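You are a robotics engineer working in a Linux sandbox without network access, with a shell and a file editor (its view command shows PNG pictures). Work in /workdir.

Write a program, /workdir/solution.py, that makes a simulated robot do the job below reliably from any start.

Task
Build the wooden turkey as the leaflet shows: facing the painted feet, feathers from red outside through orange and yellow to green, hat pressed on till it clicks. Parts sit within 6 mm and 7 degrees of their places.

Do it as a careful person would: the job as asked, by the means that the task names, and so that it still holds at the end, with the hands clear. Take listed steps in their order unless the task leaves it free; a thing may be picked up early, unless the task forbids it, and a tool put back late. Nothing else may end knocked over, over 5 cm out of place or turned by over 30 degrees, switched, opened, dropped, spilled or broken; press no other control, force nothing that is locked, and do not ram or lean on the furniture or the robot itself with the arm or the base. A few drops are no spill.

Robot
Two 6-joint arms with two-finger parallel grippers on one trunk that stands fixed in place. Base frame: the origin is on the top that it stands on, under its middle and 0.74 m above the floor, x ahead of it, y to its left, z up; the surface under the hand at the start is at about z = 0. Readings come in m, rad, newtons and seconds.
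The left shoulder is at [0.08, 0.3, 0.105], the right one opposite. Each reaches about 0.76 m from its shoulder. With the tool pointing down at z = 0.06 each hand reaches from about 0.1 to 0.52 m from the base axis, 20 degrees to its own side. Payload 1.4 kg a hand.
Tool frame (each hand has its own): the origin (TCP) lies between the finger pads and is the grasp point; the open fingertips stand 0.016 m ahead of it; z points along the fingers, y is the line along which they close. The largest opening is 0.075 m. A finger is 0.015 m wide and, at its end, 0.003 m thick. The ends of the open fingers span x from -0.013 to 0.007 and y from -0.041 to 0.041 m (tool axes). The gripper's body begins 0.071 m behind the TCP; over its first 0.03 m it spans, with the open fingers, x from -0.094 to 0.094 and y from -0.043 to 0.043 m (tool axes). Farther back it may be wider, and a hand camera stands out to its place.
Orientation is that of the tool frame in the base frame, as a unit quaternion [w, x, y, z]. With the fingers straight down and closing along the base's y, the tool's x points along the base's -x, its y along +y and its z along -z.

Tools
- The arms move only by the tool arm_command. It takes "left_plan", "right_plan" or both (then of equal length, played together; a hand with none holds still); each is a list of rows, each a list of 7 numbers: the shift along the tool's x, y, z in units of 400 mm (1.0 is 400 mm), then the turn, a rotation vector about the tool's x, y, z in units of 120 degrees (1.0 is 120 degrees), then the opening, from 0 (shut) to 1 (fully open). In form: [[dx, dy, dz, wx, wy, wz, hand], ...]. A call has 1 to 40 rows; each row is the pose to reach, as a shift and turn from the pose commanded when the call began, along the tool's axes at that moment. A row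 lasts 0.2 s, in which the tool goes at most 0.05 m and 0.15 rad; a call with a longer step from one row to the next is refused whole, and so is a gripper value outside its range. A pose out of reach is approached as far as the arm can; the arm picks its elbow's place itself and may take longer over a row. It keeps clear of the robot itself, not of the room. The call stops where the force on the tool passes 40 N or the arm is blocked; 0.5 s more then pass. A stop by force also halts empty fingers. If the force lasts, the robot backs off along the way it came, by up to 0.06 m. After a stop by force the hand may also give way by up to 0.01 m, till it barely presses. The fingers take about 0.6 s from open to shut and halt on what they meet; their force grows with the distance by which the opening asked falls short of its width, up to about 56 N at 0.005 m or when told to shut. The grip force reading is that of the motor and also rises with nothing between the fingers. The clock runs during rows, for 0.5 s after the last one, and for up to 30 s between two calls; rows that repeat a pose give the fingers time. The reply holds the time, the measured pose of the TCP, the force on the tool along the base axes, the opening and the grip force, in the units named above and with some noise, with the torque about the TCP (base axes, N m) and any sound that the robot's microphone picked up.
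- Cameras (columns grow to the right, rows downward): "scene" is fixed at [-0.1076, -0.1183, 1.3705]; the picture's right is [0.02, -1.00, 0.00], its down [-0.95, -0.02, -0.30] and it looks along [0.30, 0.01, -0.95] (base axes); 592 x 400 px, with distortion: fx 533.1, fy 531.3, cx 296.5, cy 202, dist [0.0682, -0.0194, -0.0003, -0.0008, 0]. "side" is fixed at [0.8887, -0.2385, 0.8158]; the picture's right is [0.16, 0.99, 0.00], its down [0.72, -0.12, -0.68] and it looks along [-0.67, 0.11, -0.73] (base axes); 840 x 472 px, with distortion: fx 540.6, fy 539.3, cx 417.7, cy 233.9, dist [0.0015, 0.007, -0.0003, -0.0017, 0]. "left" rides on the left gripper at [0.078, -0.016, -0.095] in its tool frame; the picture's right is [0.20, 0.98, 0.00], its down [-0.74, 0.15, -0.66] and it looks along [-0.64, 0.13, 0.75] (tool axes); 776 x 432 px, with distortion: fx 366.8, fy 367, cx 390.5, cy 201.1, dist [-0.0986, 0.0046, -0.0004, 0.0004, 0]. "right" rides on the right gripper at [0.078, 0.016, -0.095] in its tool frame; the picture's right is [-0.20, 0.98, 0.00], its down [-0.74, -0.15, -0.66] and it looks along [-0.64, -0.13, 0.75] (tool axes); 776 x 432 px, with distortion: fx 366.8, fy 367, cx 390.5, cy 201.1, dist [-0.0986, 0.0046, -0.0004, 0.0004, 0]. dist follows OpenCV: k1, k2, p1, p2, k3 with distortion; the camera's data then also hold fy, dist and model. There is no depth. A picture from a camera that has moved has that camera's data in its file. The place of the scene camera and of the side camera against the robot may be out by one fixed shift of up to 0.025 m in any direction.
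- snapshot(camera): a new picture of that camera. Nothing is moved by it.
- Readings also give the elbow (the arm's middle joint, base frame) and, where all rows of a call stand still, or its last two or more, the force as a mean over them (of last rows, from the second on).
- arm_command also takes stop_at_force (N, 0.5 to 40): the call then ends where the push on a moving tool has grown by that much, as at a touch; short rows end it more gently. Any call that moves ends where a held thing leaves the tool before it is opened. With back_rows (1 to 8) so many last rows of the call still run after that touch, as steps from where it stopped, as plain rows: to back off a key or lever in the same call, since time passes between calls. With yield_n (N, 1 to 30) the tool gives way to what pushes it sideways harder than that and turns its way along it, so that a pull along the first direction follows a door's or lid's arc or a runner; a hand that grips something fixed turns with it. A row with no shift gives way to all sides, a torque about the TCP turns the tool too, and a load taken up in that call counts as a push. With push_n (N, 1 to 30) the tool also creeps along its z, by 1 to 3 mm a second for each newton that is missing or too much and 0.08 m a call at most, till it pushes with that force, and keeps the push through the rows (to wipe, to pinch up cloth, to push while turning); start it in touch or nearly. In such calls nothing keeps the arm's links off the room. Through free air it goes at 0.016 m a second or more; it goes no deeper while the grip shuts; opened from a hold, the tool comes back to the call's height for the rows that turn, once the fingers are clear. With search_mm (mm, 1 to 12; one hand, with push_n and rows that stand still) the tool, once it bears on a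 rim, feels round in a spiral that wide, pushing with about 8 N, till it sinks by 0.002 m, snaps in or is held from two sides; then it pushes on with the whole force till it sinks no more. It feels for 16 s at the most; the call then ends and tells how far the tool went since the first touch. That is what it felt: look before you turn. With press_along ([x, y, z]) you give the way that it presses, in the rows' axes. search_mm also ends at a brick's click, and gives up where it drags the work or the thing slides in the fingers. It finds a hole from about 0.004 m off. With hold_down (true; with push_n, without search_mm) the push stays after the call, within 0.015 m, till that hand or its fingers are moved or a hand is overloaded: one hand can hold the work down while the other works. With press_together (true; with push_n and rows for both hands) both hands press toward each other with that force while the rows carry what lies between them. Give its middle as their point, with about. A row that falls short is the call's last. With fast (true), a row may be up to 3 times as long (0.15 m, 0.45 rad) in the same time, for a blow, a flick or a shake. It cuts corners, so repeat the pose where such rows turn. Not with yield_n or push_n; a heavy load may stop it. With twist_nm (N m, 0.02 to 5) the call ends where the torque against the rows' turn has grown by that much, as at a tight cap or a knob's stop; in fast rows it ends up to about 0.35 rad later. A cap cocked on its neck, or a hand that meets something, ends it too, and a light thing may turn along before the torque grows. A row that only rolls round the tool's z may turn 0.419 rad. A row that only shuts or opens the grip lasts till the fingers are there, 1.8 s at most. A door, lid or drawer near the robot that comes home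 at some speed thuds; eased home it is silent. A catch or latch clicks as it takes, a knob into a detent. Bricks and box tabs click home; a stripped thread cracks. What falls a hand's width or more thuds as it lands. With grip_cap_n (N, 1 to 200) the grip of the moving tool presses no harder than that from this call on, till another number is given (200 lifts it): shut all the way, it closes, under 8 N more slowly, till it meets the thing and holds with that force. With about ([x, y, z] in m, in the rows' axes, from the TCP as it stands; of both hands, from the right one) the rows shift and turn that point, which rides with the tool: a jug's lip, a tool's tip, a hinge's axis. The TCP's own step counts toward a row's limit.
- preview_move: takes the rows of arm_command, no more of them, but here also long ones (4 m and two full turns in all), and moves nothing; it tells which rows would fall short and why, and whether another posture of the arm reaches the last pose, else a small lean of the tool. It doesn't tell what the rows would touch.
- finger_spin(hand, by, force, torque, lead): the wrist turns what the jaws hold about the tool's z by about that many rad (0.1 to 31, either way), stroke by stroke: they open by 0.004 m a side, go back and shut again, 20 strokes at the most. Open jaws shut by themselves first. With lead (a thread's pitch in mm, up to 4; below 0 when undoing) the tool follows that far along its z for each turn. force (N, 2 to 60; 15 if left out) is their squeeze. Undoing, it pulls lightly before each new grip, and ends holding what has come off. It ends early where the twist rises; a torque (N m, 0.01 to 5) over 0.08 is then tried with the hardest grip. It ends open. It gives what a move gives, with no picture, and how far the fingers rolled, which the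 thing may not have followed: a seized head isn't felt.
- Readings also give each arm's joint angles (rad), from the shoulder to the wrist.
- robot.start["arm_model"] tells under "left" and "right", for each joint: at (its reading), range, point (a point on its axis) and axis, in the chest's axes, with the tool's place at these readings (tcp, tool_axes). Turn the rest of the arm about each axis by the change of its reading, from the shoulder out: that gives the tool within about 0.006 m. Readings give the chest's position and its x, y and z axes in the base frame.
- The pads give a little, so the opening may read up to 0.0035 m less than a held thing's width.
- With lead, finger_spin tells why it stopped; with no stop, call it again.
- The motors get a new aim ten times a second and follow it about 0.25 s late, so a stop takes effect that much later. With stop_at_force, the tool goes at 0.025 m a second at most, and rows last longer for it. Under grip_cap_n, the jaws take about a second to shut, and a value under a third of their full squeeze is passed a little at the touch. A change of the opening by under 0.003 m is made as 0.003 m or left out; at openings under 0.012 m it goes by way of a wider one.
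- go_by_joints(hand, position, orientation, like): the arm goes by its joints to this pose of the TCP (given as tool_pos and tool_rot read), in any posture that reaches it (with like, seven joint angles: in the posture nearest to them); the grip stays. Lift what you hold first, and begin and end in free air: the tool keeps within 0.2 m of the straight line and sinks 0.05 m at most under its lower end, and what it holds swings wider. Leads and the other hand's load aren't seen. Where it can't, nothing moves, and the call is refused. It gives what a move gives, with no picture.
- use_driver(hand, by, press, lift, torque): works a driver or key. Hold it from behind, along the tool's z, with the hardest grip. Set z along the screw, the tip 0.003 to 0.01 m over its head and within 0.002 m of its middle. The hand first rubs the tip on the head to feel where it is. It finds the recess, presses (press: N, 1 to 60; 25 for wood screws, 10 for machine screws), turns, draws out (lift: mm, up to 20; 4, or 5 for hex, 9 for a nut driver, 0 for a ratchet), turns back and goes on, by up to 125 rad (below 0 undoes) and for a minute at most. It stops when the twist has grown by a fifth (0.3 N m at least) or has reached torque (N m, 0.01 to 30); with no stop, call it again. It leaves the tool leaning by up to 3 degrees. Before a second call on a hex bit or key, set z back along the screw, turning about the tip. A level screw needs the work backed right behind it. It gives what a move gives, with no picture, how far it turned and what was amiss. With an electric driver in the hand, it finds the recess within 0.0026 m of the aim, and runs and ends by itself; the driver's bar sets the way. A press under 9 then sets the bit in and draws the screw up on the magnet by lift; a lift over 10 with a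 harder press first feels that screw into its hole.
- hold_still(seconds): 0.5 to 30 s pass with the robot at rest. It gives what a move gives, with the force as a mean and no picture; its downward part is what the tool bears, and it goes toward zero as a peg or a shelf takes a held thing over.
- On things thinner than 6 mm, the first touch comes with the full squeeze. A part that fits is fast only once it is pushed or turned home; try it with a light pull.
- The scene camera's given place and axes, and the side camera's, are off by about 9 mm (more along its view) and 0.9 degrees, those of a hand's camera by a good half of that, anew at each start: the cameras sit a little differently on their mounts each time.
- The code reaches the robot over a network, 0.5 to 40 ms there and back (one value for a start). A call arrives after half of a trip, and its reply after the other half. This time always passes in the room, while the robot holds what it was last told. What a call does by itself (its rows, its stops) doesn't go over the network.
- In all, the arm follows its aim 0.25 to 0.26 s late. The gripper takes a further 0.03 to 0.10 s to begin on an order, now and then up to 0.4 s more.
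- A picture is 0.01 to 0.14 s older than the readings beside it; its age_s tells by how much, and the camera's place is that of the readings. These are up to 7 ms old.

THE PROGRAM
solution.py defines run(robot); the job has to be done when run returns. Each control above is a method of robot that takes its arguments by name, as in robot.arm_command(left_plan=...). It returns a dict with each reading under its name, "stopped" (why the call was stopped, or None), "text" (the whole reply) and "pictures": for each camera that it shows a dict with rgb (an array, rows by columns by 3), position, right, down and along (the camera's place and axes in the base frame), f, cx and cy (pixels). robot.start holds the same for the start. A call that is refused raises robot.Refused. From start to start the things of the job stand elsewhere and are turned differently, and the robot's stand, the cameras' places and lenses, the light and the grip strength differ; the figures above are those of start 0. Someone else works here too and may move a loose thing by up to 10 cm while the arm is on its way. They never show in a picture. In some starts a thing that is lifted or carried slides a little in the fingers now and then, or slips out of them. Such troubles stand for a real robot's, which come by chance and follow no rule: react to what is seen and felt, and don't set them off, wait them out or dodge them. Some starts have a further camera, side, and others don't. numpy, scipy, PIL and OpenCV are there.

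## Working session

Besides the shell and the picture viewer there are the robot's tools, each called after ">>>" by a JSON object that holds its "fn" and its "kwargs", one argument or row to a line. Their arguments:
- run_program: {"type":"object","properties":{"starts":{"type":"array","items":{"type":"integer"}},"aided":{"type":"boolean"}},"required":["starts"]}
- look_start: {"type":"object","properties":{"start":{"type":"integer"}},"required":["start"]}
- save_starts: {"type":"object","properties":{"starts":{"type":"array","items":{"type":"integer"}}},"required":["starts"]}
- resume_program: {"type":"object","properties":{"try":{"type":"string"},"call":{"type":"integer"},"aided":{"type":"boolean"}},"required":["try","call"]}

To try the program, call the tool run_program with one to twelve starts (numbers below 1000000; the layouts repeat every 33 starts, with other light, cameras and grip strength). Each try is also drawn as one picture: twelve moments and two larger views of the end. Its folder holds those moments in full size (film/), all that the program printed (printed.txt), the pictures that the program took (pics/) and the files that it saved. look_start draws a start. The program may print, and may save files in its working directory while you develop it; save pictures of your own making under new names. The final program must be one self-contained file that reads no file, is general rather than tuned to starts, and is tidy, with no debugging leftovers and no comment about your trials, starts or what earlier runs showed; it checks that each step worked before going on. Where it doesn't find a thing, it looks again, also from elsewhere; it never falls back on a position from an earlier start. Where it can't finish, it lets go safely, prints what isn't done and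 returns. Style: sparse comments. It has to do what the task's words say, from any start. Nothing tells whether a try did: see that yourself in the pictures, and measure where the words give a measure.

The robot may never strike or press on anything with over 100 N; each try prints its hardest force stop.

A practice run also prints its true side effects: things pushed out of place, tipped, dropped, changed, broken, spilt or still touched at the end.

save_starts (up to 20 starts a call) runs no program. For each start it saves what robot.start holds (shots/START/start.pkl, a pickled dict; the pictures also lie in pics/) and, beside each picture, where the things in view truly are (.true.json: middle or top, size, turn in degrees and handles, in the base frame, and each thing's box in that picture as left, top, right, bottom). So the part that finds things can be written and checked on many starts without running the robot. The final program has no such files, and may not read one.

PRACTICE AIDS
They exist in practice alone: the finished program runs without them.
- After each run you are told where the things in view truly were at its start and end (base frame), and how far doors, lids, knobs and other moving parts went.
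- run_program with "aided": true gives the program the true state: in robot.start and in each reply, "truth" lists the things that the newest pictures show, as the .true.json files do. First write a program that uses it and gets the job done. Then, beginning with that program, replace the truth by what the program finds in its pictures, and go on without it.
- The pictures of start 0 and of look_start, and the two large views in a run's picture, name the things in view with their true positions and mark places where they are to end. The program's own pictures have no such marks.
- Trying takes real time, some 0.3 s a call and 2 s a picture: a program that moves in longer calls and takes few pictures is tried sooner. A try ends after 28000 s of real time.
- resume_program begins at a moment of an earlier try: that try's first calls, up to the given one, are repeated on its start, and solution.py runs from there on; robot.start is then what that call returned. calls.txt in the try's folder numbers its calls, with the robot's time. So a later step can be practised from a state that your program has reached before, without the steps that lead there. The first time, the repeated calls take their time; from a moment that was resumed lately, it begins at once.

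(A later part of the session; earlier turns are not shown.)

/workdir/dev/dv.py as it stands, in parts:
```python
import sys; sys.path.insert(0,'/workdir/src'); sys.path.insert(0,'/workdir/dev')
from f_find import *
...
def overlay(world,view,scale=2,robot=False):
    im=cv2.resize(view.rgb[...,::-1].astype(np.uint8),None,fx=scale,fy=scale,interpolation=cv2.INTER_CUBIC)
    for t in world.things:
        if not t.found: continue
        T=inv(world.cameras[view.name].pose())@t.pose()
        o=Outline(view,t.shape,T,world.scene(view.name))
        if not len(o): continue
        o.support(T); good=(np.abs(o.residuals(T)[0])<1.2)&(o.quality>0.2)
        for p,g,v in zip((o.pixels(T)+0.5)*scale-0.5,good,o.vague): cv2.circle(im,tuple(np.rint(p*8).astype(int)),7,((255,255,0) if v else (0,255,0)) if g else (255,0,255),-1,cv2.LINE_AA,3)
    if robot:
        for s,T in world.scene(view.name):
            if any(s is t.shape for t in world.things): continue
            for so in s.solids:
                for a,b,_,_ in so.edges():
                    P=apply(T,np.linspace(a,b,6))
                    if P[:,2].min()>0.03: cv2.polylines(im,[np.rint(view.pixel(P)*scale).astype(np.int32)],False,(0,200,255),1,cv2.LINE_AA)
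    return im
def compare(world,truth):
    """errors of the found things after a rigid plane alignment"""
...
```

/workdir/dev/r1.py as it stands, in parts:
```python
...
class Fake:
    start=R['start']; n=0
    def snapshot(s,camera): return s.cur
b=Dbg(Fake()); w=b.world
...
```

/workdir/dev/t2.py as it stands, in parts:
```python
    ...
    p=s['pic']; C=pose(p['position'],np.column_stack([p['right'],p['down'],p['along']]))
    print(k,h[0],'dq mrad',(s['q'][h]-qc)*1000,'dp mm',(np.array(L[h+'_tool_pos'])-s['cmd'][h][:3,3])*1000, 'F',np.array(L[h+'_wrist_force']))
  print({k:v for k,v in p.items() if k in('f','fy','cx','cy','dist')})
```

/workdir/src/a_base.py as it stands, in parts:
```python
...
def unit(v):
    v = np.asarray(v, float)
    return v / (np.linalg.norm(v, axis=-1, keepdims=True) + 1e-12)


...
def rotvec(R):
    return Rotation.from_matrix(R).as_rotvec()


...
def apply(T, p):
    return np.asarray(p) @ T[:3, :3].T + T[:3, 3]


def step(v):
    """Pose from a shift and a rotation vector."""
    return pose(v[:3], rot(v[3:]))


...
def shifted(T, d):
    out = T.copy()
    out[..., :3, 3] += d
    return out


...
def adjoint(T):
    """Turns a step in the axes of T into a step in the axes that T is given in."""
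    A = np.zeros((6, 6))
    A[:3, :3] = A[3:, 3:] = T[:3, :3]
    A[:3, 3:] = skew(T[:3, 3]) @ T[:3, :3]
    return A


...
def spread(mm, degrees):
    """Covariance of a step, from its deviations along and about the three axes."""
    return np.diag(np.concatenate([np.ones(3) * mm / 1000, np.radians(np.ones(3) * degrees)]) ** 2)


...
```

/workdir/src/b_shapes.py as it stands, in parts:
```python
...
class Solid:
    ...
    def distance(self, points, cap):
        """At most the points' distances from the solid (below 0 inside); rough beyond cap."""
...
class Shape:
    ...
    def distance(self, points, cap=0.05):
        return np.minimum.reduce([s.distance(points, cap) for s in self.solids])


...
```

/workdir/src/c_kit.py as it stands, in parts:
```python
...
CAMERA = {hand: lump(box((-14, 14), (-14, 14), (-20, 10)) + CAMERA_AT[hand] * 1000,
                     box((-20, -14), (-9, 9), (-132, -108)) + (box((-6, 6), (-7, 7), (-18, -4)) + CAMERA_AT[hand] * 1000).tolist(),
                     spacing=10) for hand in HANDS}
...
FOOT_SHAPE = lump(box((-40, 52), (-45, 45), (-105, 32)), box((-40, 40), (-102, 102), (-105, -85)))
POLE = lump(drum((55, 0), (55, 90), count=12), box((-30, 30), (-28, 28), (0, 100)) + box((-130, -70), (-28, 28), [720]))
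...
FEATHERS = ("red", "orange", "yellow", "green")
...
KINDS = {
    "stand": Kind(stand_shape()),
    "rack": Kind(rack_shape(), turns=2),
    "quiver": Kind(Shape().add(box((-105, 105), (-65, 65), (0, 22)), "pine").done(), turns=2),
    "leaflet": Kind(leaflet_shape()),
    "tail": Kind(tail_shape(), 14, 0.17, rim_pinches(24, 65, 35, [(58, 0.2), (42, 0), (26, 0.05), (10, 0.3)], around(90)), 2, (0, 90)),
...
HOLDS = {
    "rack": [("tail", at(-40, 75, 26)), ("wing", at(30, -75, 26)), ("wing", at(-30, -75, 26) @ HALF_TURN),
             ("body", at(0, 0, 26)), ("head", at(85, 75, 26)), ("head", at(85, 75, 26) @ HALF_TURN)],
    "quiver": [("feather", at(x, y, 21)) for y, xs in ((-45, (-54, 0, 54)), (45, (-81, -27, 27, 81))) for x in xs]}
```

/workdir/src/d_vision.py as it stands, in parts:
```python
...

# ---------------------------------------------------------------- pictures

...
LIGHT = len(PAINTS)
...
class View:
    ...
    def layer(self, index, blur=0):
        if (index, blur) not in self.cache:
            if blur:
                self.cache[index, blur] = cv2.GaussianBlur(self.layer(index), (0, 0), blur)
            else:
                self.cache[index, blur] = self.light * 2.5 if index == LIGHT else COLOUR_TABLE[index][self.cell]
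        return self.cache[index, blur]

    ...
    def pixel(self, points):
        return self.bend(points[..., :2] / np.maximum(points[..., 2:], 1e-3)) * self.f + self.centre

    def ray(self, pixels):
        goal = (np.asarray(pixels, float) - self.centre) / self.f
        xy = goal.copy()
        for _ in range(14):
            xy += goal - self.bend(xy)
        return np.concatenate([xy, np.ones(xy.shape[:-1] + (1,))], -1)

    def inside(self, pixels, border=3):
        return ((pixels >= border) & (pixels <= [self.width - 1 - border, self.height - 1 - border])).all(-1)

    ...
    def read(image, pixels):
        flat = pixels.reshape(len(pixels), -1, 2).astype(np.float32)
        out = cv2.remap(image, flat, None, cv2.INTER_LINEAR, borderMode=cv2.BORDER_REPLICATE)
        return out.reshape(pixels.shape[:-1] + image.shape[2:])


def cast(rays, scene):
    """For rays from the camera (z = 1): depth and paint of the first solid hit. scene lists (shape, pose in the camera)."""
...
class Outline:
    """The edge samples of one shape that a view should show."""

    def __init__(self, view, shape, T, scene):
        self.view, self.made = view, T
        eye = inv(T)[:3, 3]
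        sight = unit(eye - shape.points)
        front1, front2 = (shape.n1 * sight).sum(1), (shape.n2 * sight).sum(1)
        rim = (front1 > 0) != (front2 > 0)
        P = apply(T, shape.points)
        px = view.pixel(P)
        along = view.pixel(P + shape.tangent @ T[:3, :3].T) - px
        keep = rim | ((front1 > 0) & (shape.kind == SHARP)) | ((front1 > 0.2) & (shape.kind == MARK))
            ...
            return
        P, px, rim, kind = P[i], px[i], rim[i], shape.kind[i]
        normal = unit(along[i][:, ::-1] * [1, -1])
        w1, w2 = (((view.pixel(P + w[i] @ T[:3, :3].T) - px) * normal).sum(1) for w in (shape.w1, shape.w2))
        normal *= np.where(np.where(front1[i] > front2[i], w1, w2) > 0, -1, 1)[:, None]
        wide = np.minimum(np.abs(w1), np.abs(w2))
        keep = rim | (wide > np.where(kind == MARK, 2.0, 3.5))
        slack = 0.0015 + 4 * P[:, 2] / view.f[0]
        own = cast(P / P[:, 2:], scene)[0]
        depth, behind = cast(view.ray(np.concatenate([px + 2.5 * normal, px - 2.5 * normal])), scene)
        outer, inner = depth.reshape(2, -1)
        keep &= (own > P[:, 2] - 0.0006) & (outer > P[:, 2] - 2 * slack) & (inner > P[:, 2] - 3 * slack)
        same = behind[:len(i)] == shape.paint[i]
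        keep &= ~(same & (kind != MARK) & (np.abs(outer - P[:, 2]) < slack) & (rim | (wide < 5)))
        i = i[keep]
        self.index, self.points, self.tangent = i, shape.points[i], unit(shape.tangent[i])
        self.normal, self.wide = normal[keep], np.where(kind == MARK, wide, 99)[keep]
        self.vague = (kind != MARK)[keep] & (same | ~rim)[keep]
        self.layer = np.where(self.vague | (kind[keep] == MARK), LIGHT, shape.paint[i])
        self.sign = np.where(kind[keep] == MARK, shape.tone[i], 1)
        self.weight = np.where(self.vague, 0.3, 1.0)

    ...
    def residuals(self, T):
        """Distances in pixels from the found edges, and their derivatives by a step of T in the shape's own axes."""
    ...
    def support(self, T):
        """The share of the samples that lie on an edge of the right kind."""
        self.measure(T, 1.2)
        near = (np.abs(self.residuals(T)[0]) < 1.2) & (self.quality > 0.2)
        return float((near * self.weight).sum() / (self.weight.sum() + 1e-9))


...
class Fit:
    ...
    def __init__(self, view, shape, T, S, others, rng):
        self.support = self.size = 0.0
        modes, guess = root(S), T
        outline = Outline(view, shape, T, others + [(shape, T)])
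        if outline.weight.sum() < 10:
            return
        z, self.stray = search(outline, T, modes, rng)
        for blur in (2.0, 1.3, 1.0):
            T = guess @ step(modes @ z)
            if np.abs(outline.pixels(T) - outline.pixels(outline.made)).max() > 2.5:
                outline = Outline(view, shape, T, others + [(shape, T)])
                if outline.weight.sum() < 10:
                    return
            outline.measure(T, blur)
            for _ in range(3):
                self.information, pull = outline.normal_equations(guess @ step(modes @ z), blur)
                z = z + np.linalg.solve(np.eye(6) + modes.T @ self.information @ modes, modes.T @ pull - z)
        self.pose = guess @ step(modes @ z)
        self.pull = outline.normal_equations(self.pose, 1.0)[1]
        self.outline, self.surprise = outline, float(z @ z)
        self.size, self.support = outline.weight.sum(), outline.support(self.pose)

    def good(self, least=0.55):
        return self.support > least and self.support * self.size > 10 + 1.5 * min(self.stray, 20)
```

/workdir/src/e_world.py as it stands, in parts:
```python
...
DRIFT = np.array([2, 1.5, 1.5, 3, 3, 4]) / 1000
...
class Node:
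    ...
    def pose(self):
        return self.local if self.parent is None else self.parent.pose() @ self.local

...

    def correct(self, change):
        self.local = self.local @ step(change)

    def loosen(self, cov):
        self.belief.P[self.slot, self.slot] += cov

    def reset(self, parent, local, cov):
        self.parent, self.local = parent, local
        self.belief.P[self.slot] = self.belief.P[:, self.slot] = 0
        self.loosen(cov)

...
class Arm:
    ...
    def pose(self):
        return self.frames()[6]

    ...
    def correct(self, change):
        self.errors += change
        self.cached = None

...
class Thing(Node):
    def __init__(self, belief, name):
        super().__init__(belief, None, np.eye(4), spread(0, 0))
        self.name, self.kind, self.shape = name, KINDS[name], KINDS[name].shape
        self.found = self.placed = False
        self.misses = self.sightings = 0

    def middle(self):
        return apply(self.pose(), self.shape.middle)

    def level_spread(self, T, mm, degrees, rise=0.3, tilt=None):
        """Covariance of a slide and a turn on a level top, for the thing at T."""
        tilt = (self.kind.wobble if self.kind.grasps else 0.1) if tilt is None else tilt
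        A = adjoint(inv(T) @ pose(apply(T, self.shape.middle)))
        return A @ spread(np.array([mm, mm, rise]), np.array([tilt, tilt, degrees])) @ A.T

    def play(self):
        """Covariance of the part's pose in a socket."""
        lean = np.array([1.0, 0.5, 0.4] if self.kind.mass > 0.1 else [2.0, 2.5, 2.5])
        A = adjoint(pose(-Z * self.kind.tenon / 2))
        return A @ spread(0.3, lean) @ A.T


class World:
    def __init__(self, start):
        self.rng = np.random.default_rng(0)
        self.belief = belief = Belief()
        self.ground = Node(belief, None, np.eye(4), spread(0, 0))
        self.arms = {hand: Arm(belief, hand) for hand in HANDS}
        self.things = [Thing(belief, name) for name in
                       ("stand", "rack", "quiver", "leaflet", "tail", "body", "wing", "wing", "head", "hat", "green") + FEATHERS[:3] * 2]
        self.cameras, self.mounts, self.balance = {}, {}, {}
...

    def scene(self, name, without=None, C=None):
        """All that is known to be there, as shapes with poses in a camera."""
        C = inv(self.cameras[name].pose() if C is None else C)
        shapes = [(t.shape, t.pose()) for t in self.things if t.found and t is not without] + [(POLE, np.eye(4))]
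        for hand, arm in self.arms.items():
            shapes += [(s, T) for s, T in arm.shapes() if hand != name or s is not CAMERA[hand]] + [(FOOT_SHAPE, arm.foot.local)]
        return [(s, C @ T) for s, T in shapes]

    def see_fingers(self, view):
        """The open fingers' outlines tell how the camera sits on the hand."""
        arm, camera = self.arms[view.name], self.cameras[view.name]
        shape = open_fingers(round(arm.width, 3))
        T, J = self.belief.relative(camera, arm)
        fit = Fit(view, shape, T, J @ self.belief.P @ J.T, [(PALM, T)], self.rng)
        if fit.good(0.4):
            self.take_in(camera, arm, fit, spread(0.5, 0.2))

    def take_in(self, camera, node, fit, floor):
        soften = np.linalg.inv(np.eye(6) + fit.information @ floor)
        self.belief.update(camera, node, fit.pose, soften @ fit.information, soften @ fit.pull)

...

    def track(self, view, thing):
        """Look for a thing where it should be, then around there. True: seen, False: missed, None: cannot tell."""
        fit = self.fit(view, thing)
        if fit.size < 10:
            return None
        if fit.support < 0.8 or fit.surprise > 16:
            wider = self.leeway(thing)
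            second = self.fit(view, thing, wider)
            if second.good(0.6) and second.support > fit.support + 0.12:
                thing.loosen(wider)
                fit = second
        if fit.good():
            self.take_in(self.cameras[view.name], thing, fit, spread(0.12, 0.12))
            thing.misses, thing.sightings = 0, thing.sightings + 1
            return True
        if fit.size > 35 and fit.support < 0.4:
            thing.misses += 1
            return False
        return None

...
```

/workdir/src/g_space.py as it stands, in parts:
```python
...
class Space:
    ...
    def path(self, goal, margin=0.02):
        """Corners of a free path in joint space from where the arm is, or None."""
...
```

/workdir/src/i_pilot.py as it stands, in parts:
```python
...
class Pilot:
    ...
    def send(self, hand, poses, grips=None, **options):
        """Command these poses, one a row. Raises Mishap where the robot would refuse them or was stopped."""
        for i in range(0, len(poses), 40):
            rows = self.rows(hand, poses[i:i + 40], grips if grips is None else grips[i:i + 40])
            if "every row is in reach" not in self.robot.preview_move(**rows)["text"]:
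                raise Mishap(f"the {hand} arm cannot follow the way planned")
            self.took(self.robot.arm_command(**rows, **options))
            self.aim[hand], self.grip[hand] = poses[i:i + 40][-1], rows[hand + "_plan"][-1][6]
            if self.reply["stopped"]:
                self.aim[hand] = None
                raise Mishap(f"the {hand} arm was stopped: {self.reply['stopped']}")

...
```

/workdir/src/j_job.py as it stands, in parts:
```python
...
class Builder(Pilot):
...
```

View /tmp/rp/v0019_right.jpg

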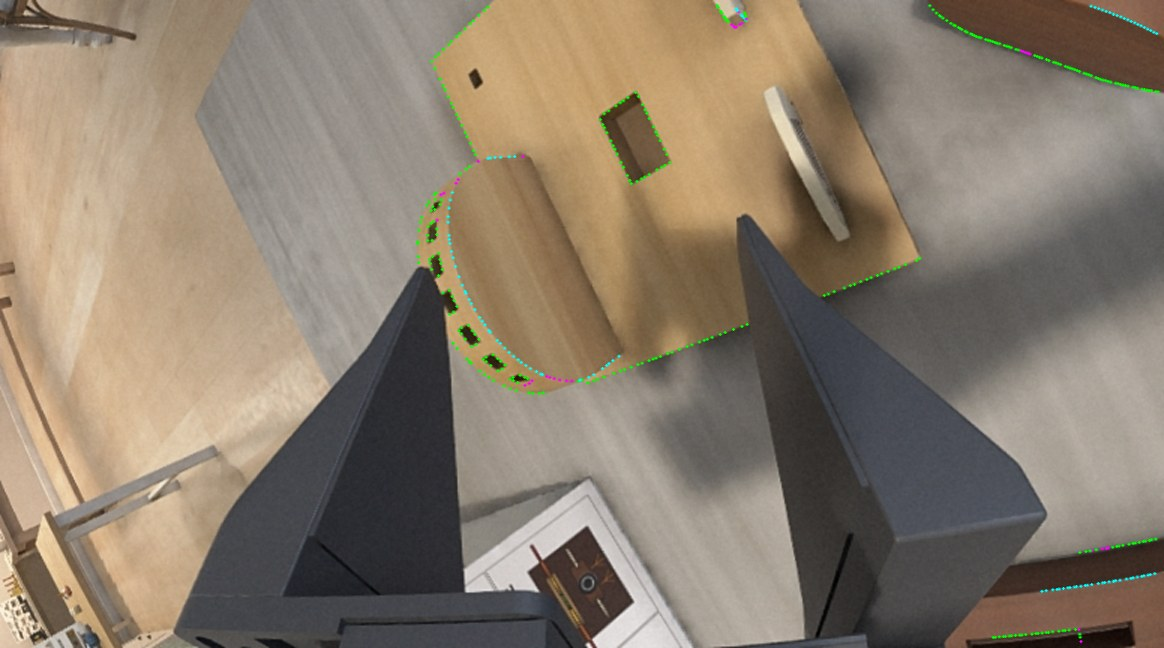

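```bash
cd /workdir; python - <<'EOF'
import re
def sub(path,a,b,cnt=1):
    s=open(path).read(); assert a in s,(path,a[:60]); open(path,'w').write(s.replace(a,b,cnt))
V='src/d_vision.py'
sub(V,'''    def __init__(self, view, shape, T, scene):
        self.view, self.made = view, T''','''    def __init__(self, view, shape, T, others):
        self.view, self.made = view, T''')
sub(V,'''        own = cast(P / P[:, 2:], scene)[0]
        depth, behind = cast(view.ray(np.concatenate([px + 2.5 * normal, px - 2.5 * normal])), scene)
        outer, inner = depth.reshape(2, -1)
        keep &= (own > P[:, 2] - 0.0006) & (outer > P[:, 2] - 2 * slack) & (inner > P[:, 2] - 3 * slack)
        same = behind[:len(i)] == shape.paint[i]
''','''        depth, behind = cast(np.concatenate([view.ray(px + 2.5 * normal), P / P[:, 2:]]), others + [(shape, T)])
        (outer, own), inner = depth.reshape(2, -1), cast(view.ray(px - 2.5 * normal), others)[0]
        keep &= (own > P[:, 2] - 0.0006) & (outer > P[:, 2] - 2 * slack) & (inner > P[:, 2] - 3 * slack)
        same = behind[:len(i)] == shape.paint[i]
''')
sub(V,'''        self.normal, self.wide = normal[keep], np.where(kind == MARK, wide, 99)[keep]
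''','''        self.normal, self.marks = normal[keep], kind[keep] == MARK
''')
sub(V,'''        self.layer = np.where(self.vague | (kind[keep] == MARK), LIGHT, shape.paint[i])
        self.sign = np.where(kind[keep] == MARK, shape.tone[i], 1)''','''        self.layer = np.where(self.vague | self.marks, LIGHT, shape.paint[i])
        self.sign = np.where(self.marks, shape.tone[i], 1)''')
sub(V,'''        near = (np.abs(self.residuals(T)[0]) < 1.2) & (self.quality > 0.2)
        return float((near * self.weight).sum() / (self.weight.sum() + 1e-9))''','''        self.hits = (np.abs(self.residuals(T)[0]) < 1.2) & (self.quality > 0.2)
        return float((self.hits * self.weight).sum() / (self.weight.sum() + 1e-9))''')
sub(V,"Outline(view, shape, T, others + [(shape, T)])","Outline(view, shape, T, others)",2)
sub(V,"self.support = self.size = 0.0","self.support = self.size = self.stray = 0.0")
sub(V,'''        return self.support > least and self.support * self.size > 10 + 1.5 * min(self.stray, 20)''',
'''        stray = min(self.stray, 20)
        return self.support > max(least, 0.5 + 0.01 * stray) and self.support * self.size > 10 + 2.5 * stray''')
W='src/e_world.py'
s=open(W).read()
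a=s.index('    def scene(self, name'); b=s.index('    def see_fingers')
s=s[:a]+'''    def known(self):
        return [t for t in self.things if t.known()]

    def scene(self, name, without=None, C=None):
        """All that is known to be there, as shapes with poses in a camera."""
        C = inv(self.cameras[name].pose() if C is None else C)
        shapes = [(t.shape, t.pose()) for t in self.known() if t is not without] + [(POLE, np.eye(4))]
        for hand, arm in self.arms.items():
            shapes += [(s, T) for s, T in arm.shapes() if hand != name or s is not CAMERA[hand]] + [(FOOT_SHAPE, arm.foot.local)]
        return [(s, C @ T) for s, T in shapes]

'''+s[b:]
a=s.index('    def track(self')
s=s[:a]+'''    def accept(self, view, thing, fit):
        self.take_in(self.cameras[view.name], thing, fit, spread(0.12, 0.12))
        thing.misses = 0
        return True

    def track_closely(self, view, thing):
        fit = self.fit(view, thing)
        return fit.good(0.78) and fit.surprise < 16 and self.accept(view, thing, fit)

    def track_widely(self, view, thing):
        """Look for a thing where it should be and around there. True: seen, False: missed, None: cannot tell."""
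        fit, wider = self.fit(view, thing), thing.leeway()
        second = self.fit(view, thing, wider)
        if second.good(0.6) and (second.support > fit.support + 0.1 or not fit.good() or fit.surprise > 25):
            thing.loosen(wider)
            fit = second
        if fit.good():
            return self.accept(view, thing, fit)
        if fit.size > 35 and max(fit.support, second.support - 0.1) < 0.45:
            thing.misses += 1
            return False
        return None

    def observe(self, view, only=None):
        """Track the things in view, those first that show most."""
        C = inv(self.cameras[view.name].pose())
        sizes = {t: Outline(view, t.shape, C @ t.pose(), self.scene(view.name, t)).weight.sum()
                 for t in self.known() if (t.name != "leaflet" if only is None else t in only)}
        things = sorted((t for t in sizes if sizes[t] >= 10), key=lambda t: -sizes[t])
        seen = {t: self.track_closely(view, t) for t in things}
        standing = [t for t in things if not isinstance(t.parent, Arm)]
        if view.name in HANDS and standing and not any(seen[t] for t in standing):
            self.arms[view.name].loosen()
        seen = {t: seen[t] or self.track_widely(view, t) for t in things}
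        return {t: seen.get(t) for t in self.things}
'''
s=s.replace('''        self.found = self.placed = False
        self.misses = self.sightings = 0
''','''        self.found, self.misses = False, 0

    def known(self):
        return self.found and (not isinstance(self.parent, Thing) or self.parent.known())
''')
s=s.replace('''        return A @ spread(0.3, lean) @ A.T
''','''        return A @ spread(0.3, lean) @ A.T

    def leeway(self):
        """How far the thing may have been nudged or have slid unnoticed."""
        if self.parent is None:
            return self.level_spread(self.pose(), 8, 6)
        if isinstance(self.parent, Arm):
            A = adjoint(inv(self.local))
            return A @ spread(np.array([4, 0.3, 4]), np.array([0.7, 8, 0.7])) @ A.T
        return 2 * self.play() + spread(np.array([0, 0, 1.5]), 0)
''')
s=s.replace('''    def correct(self, change):
        self.errors += change
        self.cached = None
''','''    def correct(self, change):
        self.errors += change
        self.cached = None

    def loosen(self):
        drift = np.arange(self.slot.stop - 6, self.slot.stop)
        self.belief.P[drift, drift] += (1.5 * DRIFT) ** 2
''')
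open(W,'w').write(s)
sub('dev/dv.py',"world.scene(view.name))\n        if not len(o)","world.scene(view.name,t))\n        if not len(o)")
sub('dev/dv.py',"        if not t.found: continue\n        T=inv","        if not t.known(): continue\n        T=inv")
EOF
cat > src/f_find.py <<'EOF'
from e_world import *

# ---------------------------------------------------------------- finding things anywhere

AREA = ((-0.1, 0.85), (-0.9, 0.9))


class Finder:
    """Looks in one view for things whose place is not known."""

    def __init__(self, world, view):
        self.world, self.view = world, view
        self.camera = world.cameras[view.name]

    def hidden(self, paint):
        """Mask of the pixels that show the robot, or known things of this paint."""
        view = self.view
        grid = np.stack(np.meshgrid(np.arange(1, view.width, 4), np.arange(1, view.height, 4)), -1)
        seen = cast(view.ray(grid.reshape(-1, 2)), self.world.scene(view.name))[1].reshape(grid.shape[:2])
        robot = np.isin(seen, [PAINTS.index("grey"), PAINTS.index("black")]).astype(np.uint8)
        mask = (seen == paint) | (cv2.dilate(robot, np.ones((3, 3), np.uint8)) > 0)
        return np.kron(mask, np.ones((4, 4), bool))[:view.height, :view.width]

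    def on_tops(self, kind):
        """Poses at rest on the table where the picture has a patch of the kind's colour and shape."""
        view, C = self.view, self.camera.pose()
        cell = max(0.002, kind.shape.radius / 28)
        evidence = np.where(self.hidden(kind.paint), 0, view.layer(kind.paint) - 0.3).astype(np.float32)
        out = []
        for rest in kind.rests:
            level = apply(rest, kind.shape.middle)[2]
            origin = np.array([AREA[0][0], AREA[1][0]])
            xy = np.stack(np.meshgrid(np.arange(*AREA[0], cell), np.arange(*AREA[1], cell)), -1).astype(np.float32)
            P = apply(inv(C), np.dstack([xy, np.full(xy.shape[:2], level)]))
            px = view.pixel(P).astype(np.float32)
            top = cv2.remap(evidence, px, None, cv2.INTER_LINEAR) * (P[..., 2] > 0.05) * (np.abs(P[..., :2]).max(-1) < 1.3 * P[..., 2])
            soft = cv2.GaussianBlur(np.maximum(top, 0), (0, 0), 0.3 * kind.shape.radius / cell)
            size = int(kind.shape.radius / cell)
            peaks = np.argwhere((soft == cv2.dilate(soft, np.ones((size, size), np.uint8))) & (soft > 0.03))
            pad = 3 * size
            top = np.pad(top.astype(np.float32), pad)
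            for row, col in peaks[np.argsort(-soft[tuple(peaks.T)])[:5]]:
                spot = origin + np.array([col, row]) * cell
                for yaw in np.arange(0, 2 * math.pi / self.symmetry(kind, rest), rad(12)):
                    T = pose([*spot, 0], rot(Z * yaw)) @ rest
                    if kind is KINDS["leaflet"] and T[:2, 1] @ unit(spot) < 0.3:
                        continue
                    stamp = self.stamp(kind.shape, T, level, spot, cell, 2 * size)
                    scores = cv2.matchTemplate(top[row:row + 2 * pad + 1, col:col + 2 * pad + 1], stamp, cv2.TM_CCORR)
                    _, score, _, where = cv2.minMaxLoc(scores)
                    out.append((score, shifted(T, [*((np.array(where) - size) * cell), 0]), None))
        return out

    @staticmethod
    def symmetry(kind, rest):
        return len(kind.turns) if rest[2, 2] > 0.99 else 1

    def stamp(self, shape, T, level, spot, cell, half):
        """The shape's shadow from the camera on a level plane: weights that reward it filled and its surround empty."""
        eye, mask = self.camera.pose()[:3, 3], np.zeros((2 * half + 1,) * 2, np.uint8)
        for solid in shape.solids:
            if solid.paint == shape.solids[0].paint:
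                P = apply(T, solid.corners) - eye
                flat = (eye + P * ((level - eye[2]) / np.minimum(P[:, 2:], -0.01)))[:, :2]
                cv2.fillConvexPoly(mask, cv2.convexHull(np.rint(((flat - spot) / cell + half) * 8).astype(np.int32)), 1, shift=3)
        ring = cv2.dilate(mask, np.ones((7, 7), np.uint8)) - mask
        return (mask / max(mask.sum(), 1) - 0.7 * ring / max(ring.sum(), 1)).astype(np.float32)

    def in_holders(self, thing):
        """Poses in the holders' free sockets, by how well the picture's colour fits there."""
        out, C = [], inv(self.camera.pose())
        scene = self.world.scene(self.view.name)
        for holder in self.world.known():
            for name, socket in HOLDS.get(holder.name, ()):
                for T in (holder.pose() @ t @ socket for t in holder.kind.turns):
                    if name != ("feather" if thing.name in FEATHERS else thing.name) or self.taken(thing, T, holder):
                        continue
                    P = apply(C @ T, (thing.shape.probes[thing.shape.probes[:, 2] > 0.005] - thing.shape.middle) * 0.8 + thing.shape.middle)
                    px = self.view.pixel(P)
                    shown = (P[:, 2] > 0.03) & self.view.inside(px)
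                    shown[shown] = cast(P[shown] / P[shown, 2:], scene)[0] > P[shown, 2]
                    if shown.mean() > 0.4:
                        out.append((self.view.read(self.view.layer(thing.kind.paint), px[shown]).mean() - 0.1, T, holder))
        return out

    def taken(self, thing, T, holder=None):
        """Would the thing at T cut into another one?"""
        points = apply(T, np.vstack([thing.shape.middle, (thing.shape.corners + thing.shape.middle) / 2]))
        return any(t.shape.distance(apply(inv(t.pose()), points)).min() < -0.001 for t in self.world.known() if t is not holder)

    def guesses(self, thing):
        """The likeliest poses, each with a score and the holder that it stands in."""
        out = []
        for score, T, holder in sorted(self.in_holders(thing) + self.on_tops(thing.kind), key=lambda g: -g[0]):
            if score < 0.15 or len(out) == 5:
                break
            if not self.taken(thing, T, holder) and not any(d < 0.02 and a < 0.45 for d, a in (gap(T, g[1]) for g in out)):
                out.append((score, T, holder))
        return out

    def find(self, thing, least=0.6):
        """Search the view for a thing. Where it is not found, what was believed of it stays."""
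        world, best = self.world, None
        before, saved = thing.pose(), (thing.found, thing.parent, thing.local, world.belief.P.copy())

        def put(T, holder, mm, degrees):
            if holder:
                thing.reset(holder, inv(holder.pose()) @ T, thing.play())
            else:
                T = min((T @ t for t in thing.kind.turns), key=lambda U: gap(U, before)[1])
                thing.reset(None, T, thing.level_spread(T, mm, degrees))

        thing.found = False
        guesses = self.guesses(thing)
        thing.found = True
        for score, T, holder in guesses:
            put(T, holder, 4 + 40 * thing.shape.radius, 7)
            fit = world.fit(self.view, thing)
            merit = fit.support + 0.5 * score + (0.1 if holder else 0)
            if fit.good(least) and (best is None or merit > best[0]):
                best = merit, fit, T, holder
        if best is None:
            thing.found, thing.parent, thing.local, world.belief.P = saved
            return False
        put(*best[2:], 60, 20)
        world.take_in(self.camera, thing, best[1], spread(0.3, 0.3))
        thing.misses = 0
        return True

    def find_missing(self):
        absent = set()
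        for thing in self.world.things:
            if not thing.found and thing.name not in absent and not self.find(thing):
                absent.add(thing.name)
EOF
cat > dev/dbg.py <<'EOF'
"""dev-only wrappers: logging, overlays, recording"""
import sys; sys.path.insert(0,'/workdir/src'); sys.path.insert(0,'/workdir/dev')
from j_job import *
import j_job,pickle,time,os,traceback,functools
from dv import overlay,compare,tname
np.set_printoptions(precision=1,suppress=True,linewidth=250)
LOG=open('log.txt','a')
def log(*a): print(*a,file=LOG,flush=True)
class Rob:
    def __init__(s,robot,n=0): s.r=robot; s.start=robot.start; s.Refused=robot.Refused; s.n=n; s.rec=[]; s.t0=time.time(); s.spent=0; s.truth=robot.start.get('truth')
    def __getattr__(s,name):
        f=getattr(s.r,name)
        def call(**kw):
            t=time.time(); s.n+=1
            try: out=f(**kw)
            except s.Refused as e: log('  REFUSED',s.n,name,str(e)[:400]); raise
            s.spent+=time.time()-t
            if name=='preview_move':
                if 'every row' not in out['text']: log('  PREVIEW',out['text'][:400])
            elif name!='snapshot':
                extra=[l for l in out['text'].split('\n') if not l.startswith(('left_','right_','chest','t:','left joints allow','right joints allow'))]
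                if out['stopped'] or extra: log('  REPLY',s.n,out['stopped'],'|',' / '.join(extra)[:500])
            if name!='preview_move': s.rec.append((s.n,name,kw,out))
            if name=='snapshot' and out.get('truth'): s.truth=out['truth']
            return out
        return call
class Dbg(Builder):
    pics=True
    def look(s,camera,*a,**k):
        s.world.last={}
        v=super().look(camera,*a,**k); n=s.robot.n
        log(f'  look {n} {camera}',' '.join(f"{t.name}{'+' if r else '-' if r is False else '?'}{s.world.last[t]}" for t,r in s.seen.items() if s.world.last.get(t) and (not r or s.world.last[t].count('(')>1 or isinstance(t.parent,Arm))),f'[{sum(bool(r) for r in s.seen.values())} seen]')
        if s.pics: cv2.imwrite(f'v{n:04d}_{camera}.jpg',overlay(s.world,v,1.5),[1,85])
        return v
    def carry_out(s,step):
        log(f'=== step {s.steps.index(step)} {step.name} call {s.robot.n} t={s.reply["t"]} real {time.time()-s.robot.t0:.0f}'); s.save(f'{s.robot.n}')
        try: return super().carry_out(step)
        except Mishap as e: log('!!! MISHAP call',s.robot.n,e); raise
    def save(s,tag):
        r=s.robot; s.robot=None; rep=s.reply; s.reply={k:v for k,v in rep.items() if k!='pictures'}
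        pickle.dump(s,open(f'state_{tag}.pkl','wb')); s.robot=r; s.reply=rep
def hd(h): return f'{h.hand} at {h.grasp.pose[:3,3]*1000} z{(h.grasp.pose[:3,2]*10).round()} w{h.grasp.width*1000:.0f} open{h.opening*1000:.0f} cost{h.cost:.1f}'
def traced(name,fmt):
    f=getattr(Builder,name,None)
    if f is None: return
    def g(s,*a,**k):
        log(f' > {name} call {s.robot.n}',fmt(s,*a,**k)); return f(s,*a,**k)
    setattr(Dbg,name,g)
traced('pick',lambda s,t,h:f'{t.name} {hd(h)}')
traced('hand_over',lambda s,t,m:f'{t.name} to {hd(m.taker)} site {m.site[:3,3]*1000}')
traced('seat',lambda s,st,t,h:f'{t.name} {hd(h)}')
traced('hunt',lambda s,*a:str([t.name for t in s.world.things if not t.found]))
for n in ('set_down','feel_in','press_hat','let_go','recover','inspect','helper_view'): traced(n,lambda s,*a,**k:'')
if hasattr(Builder,'tip_offset'):
    def tip_offset(s,step,thing):
        o=Builder.tip_offset(s,step,thing); arm=thing.parent
        R=(inv(step.pose())@thing.pose())[:3,:3]; R=min((R@t[:3,:3] for t in thing.kind.turns),key=lambda r:-np.trace(r))
        log(f'    tip call {s.robot.n}',o*1000,'rot',np.degrees(rotvec(R)),'sd',np.sqrt(np.diag(s.tip_doubt(step,thing)))*1000,'F',s.reply.get(getattr(arm,'hand','left')+'_wrist_force'))
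        return o
    Dbg.tip_offset=tip_offset
_fit=World.fit
def fit(s,view,thing,extra=0):
    f=_fit(s,view,thing,extra)
    if not hasattr(s,'last'): s.last={}
    if f.size>=10: s.last[thing]=s.last.get(thing,'')+f'({f.support:.2f},{f.size:.0f},s{f.stray:.0f},x{f.surprise:.0f})'
    return f
World.fit=fit
_find=Finder.find
def find(s,thing,*a,**k):
    old=thing.middle() if thing.found else None; r=_find(s,thing,*a,**k)
    if r and (old is not None or s.view.name in HANDS): log(f'  found {thing.name} in {s.view.name} at',thing.middle()*1000,'was',None if old is None else old*1000)
    return r
Finder.find=find
def report(b,truth):
    out,W=compare(b.world,truth)
    log('missing',[t.name for t in b.world.things if not t.found],' '.join(f'{t.name}{e[0]}{e[1]:.1f},{e[2]:.1f}' for t,e in out.items() if np.abs(e[0]).max()>2.5 or abs(e[1])>3 or abs(e[2])>3))
def dump(b): pickle.dump(dict(start=b.robot.start,rec=b.robot.rec),open('rec.pkl','wb'))
def resume(robot,run,call):
    b=pickle.load(open(f'/workdir/runs/{run}/state_{call}.pkl','rb')); b.robot=Rob(robot,call); return b
EOF
```

```text
(no output)
```

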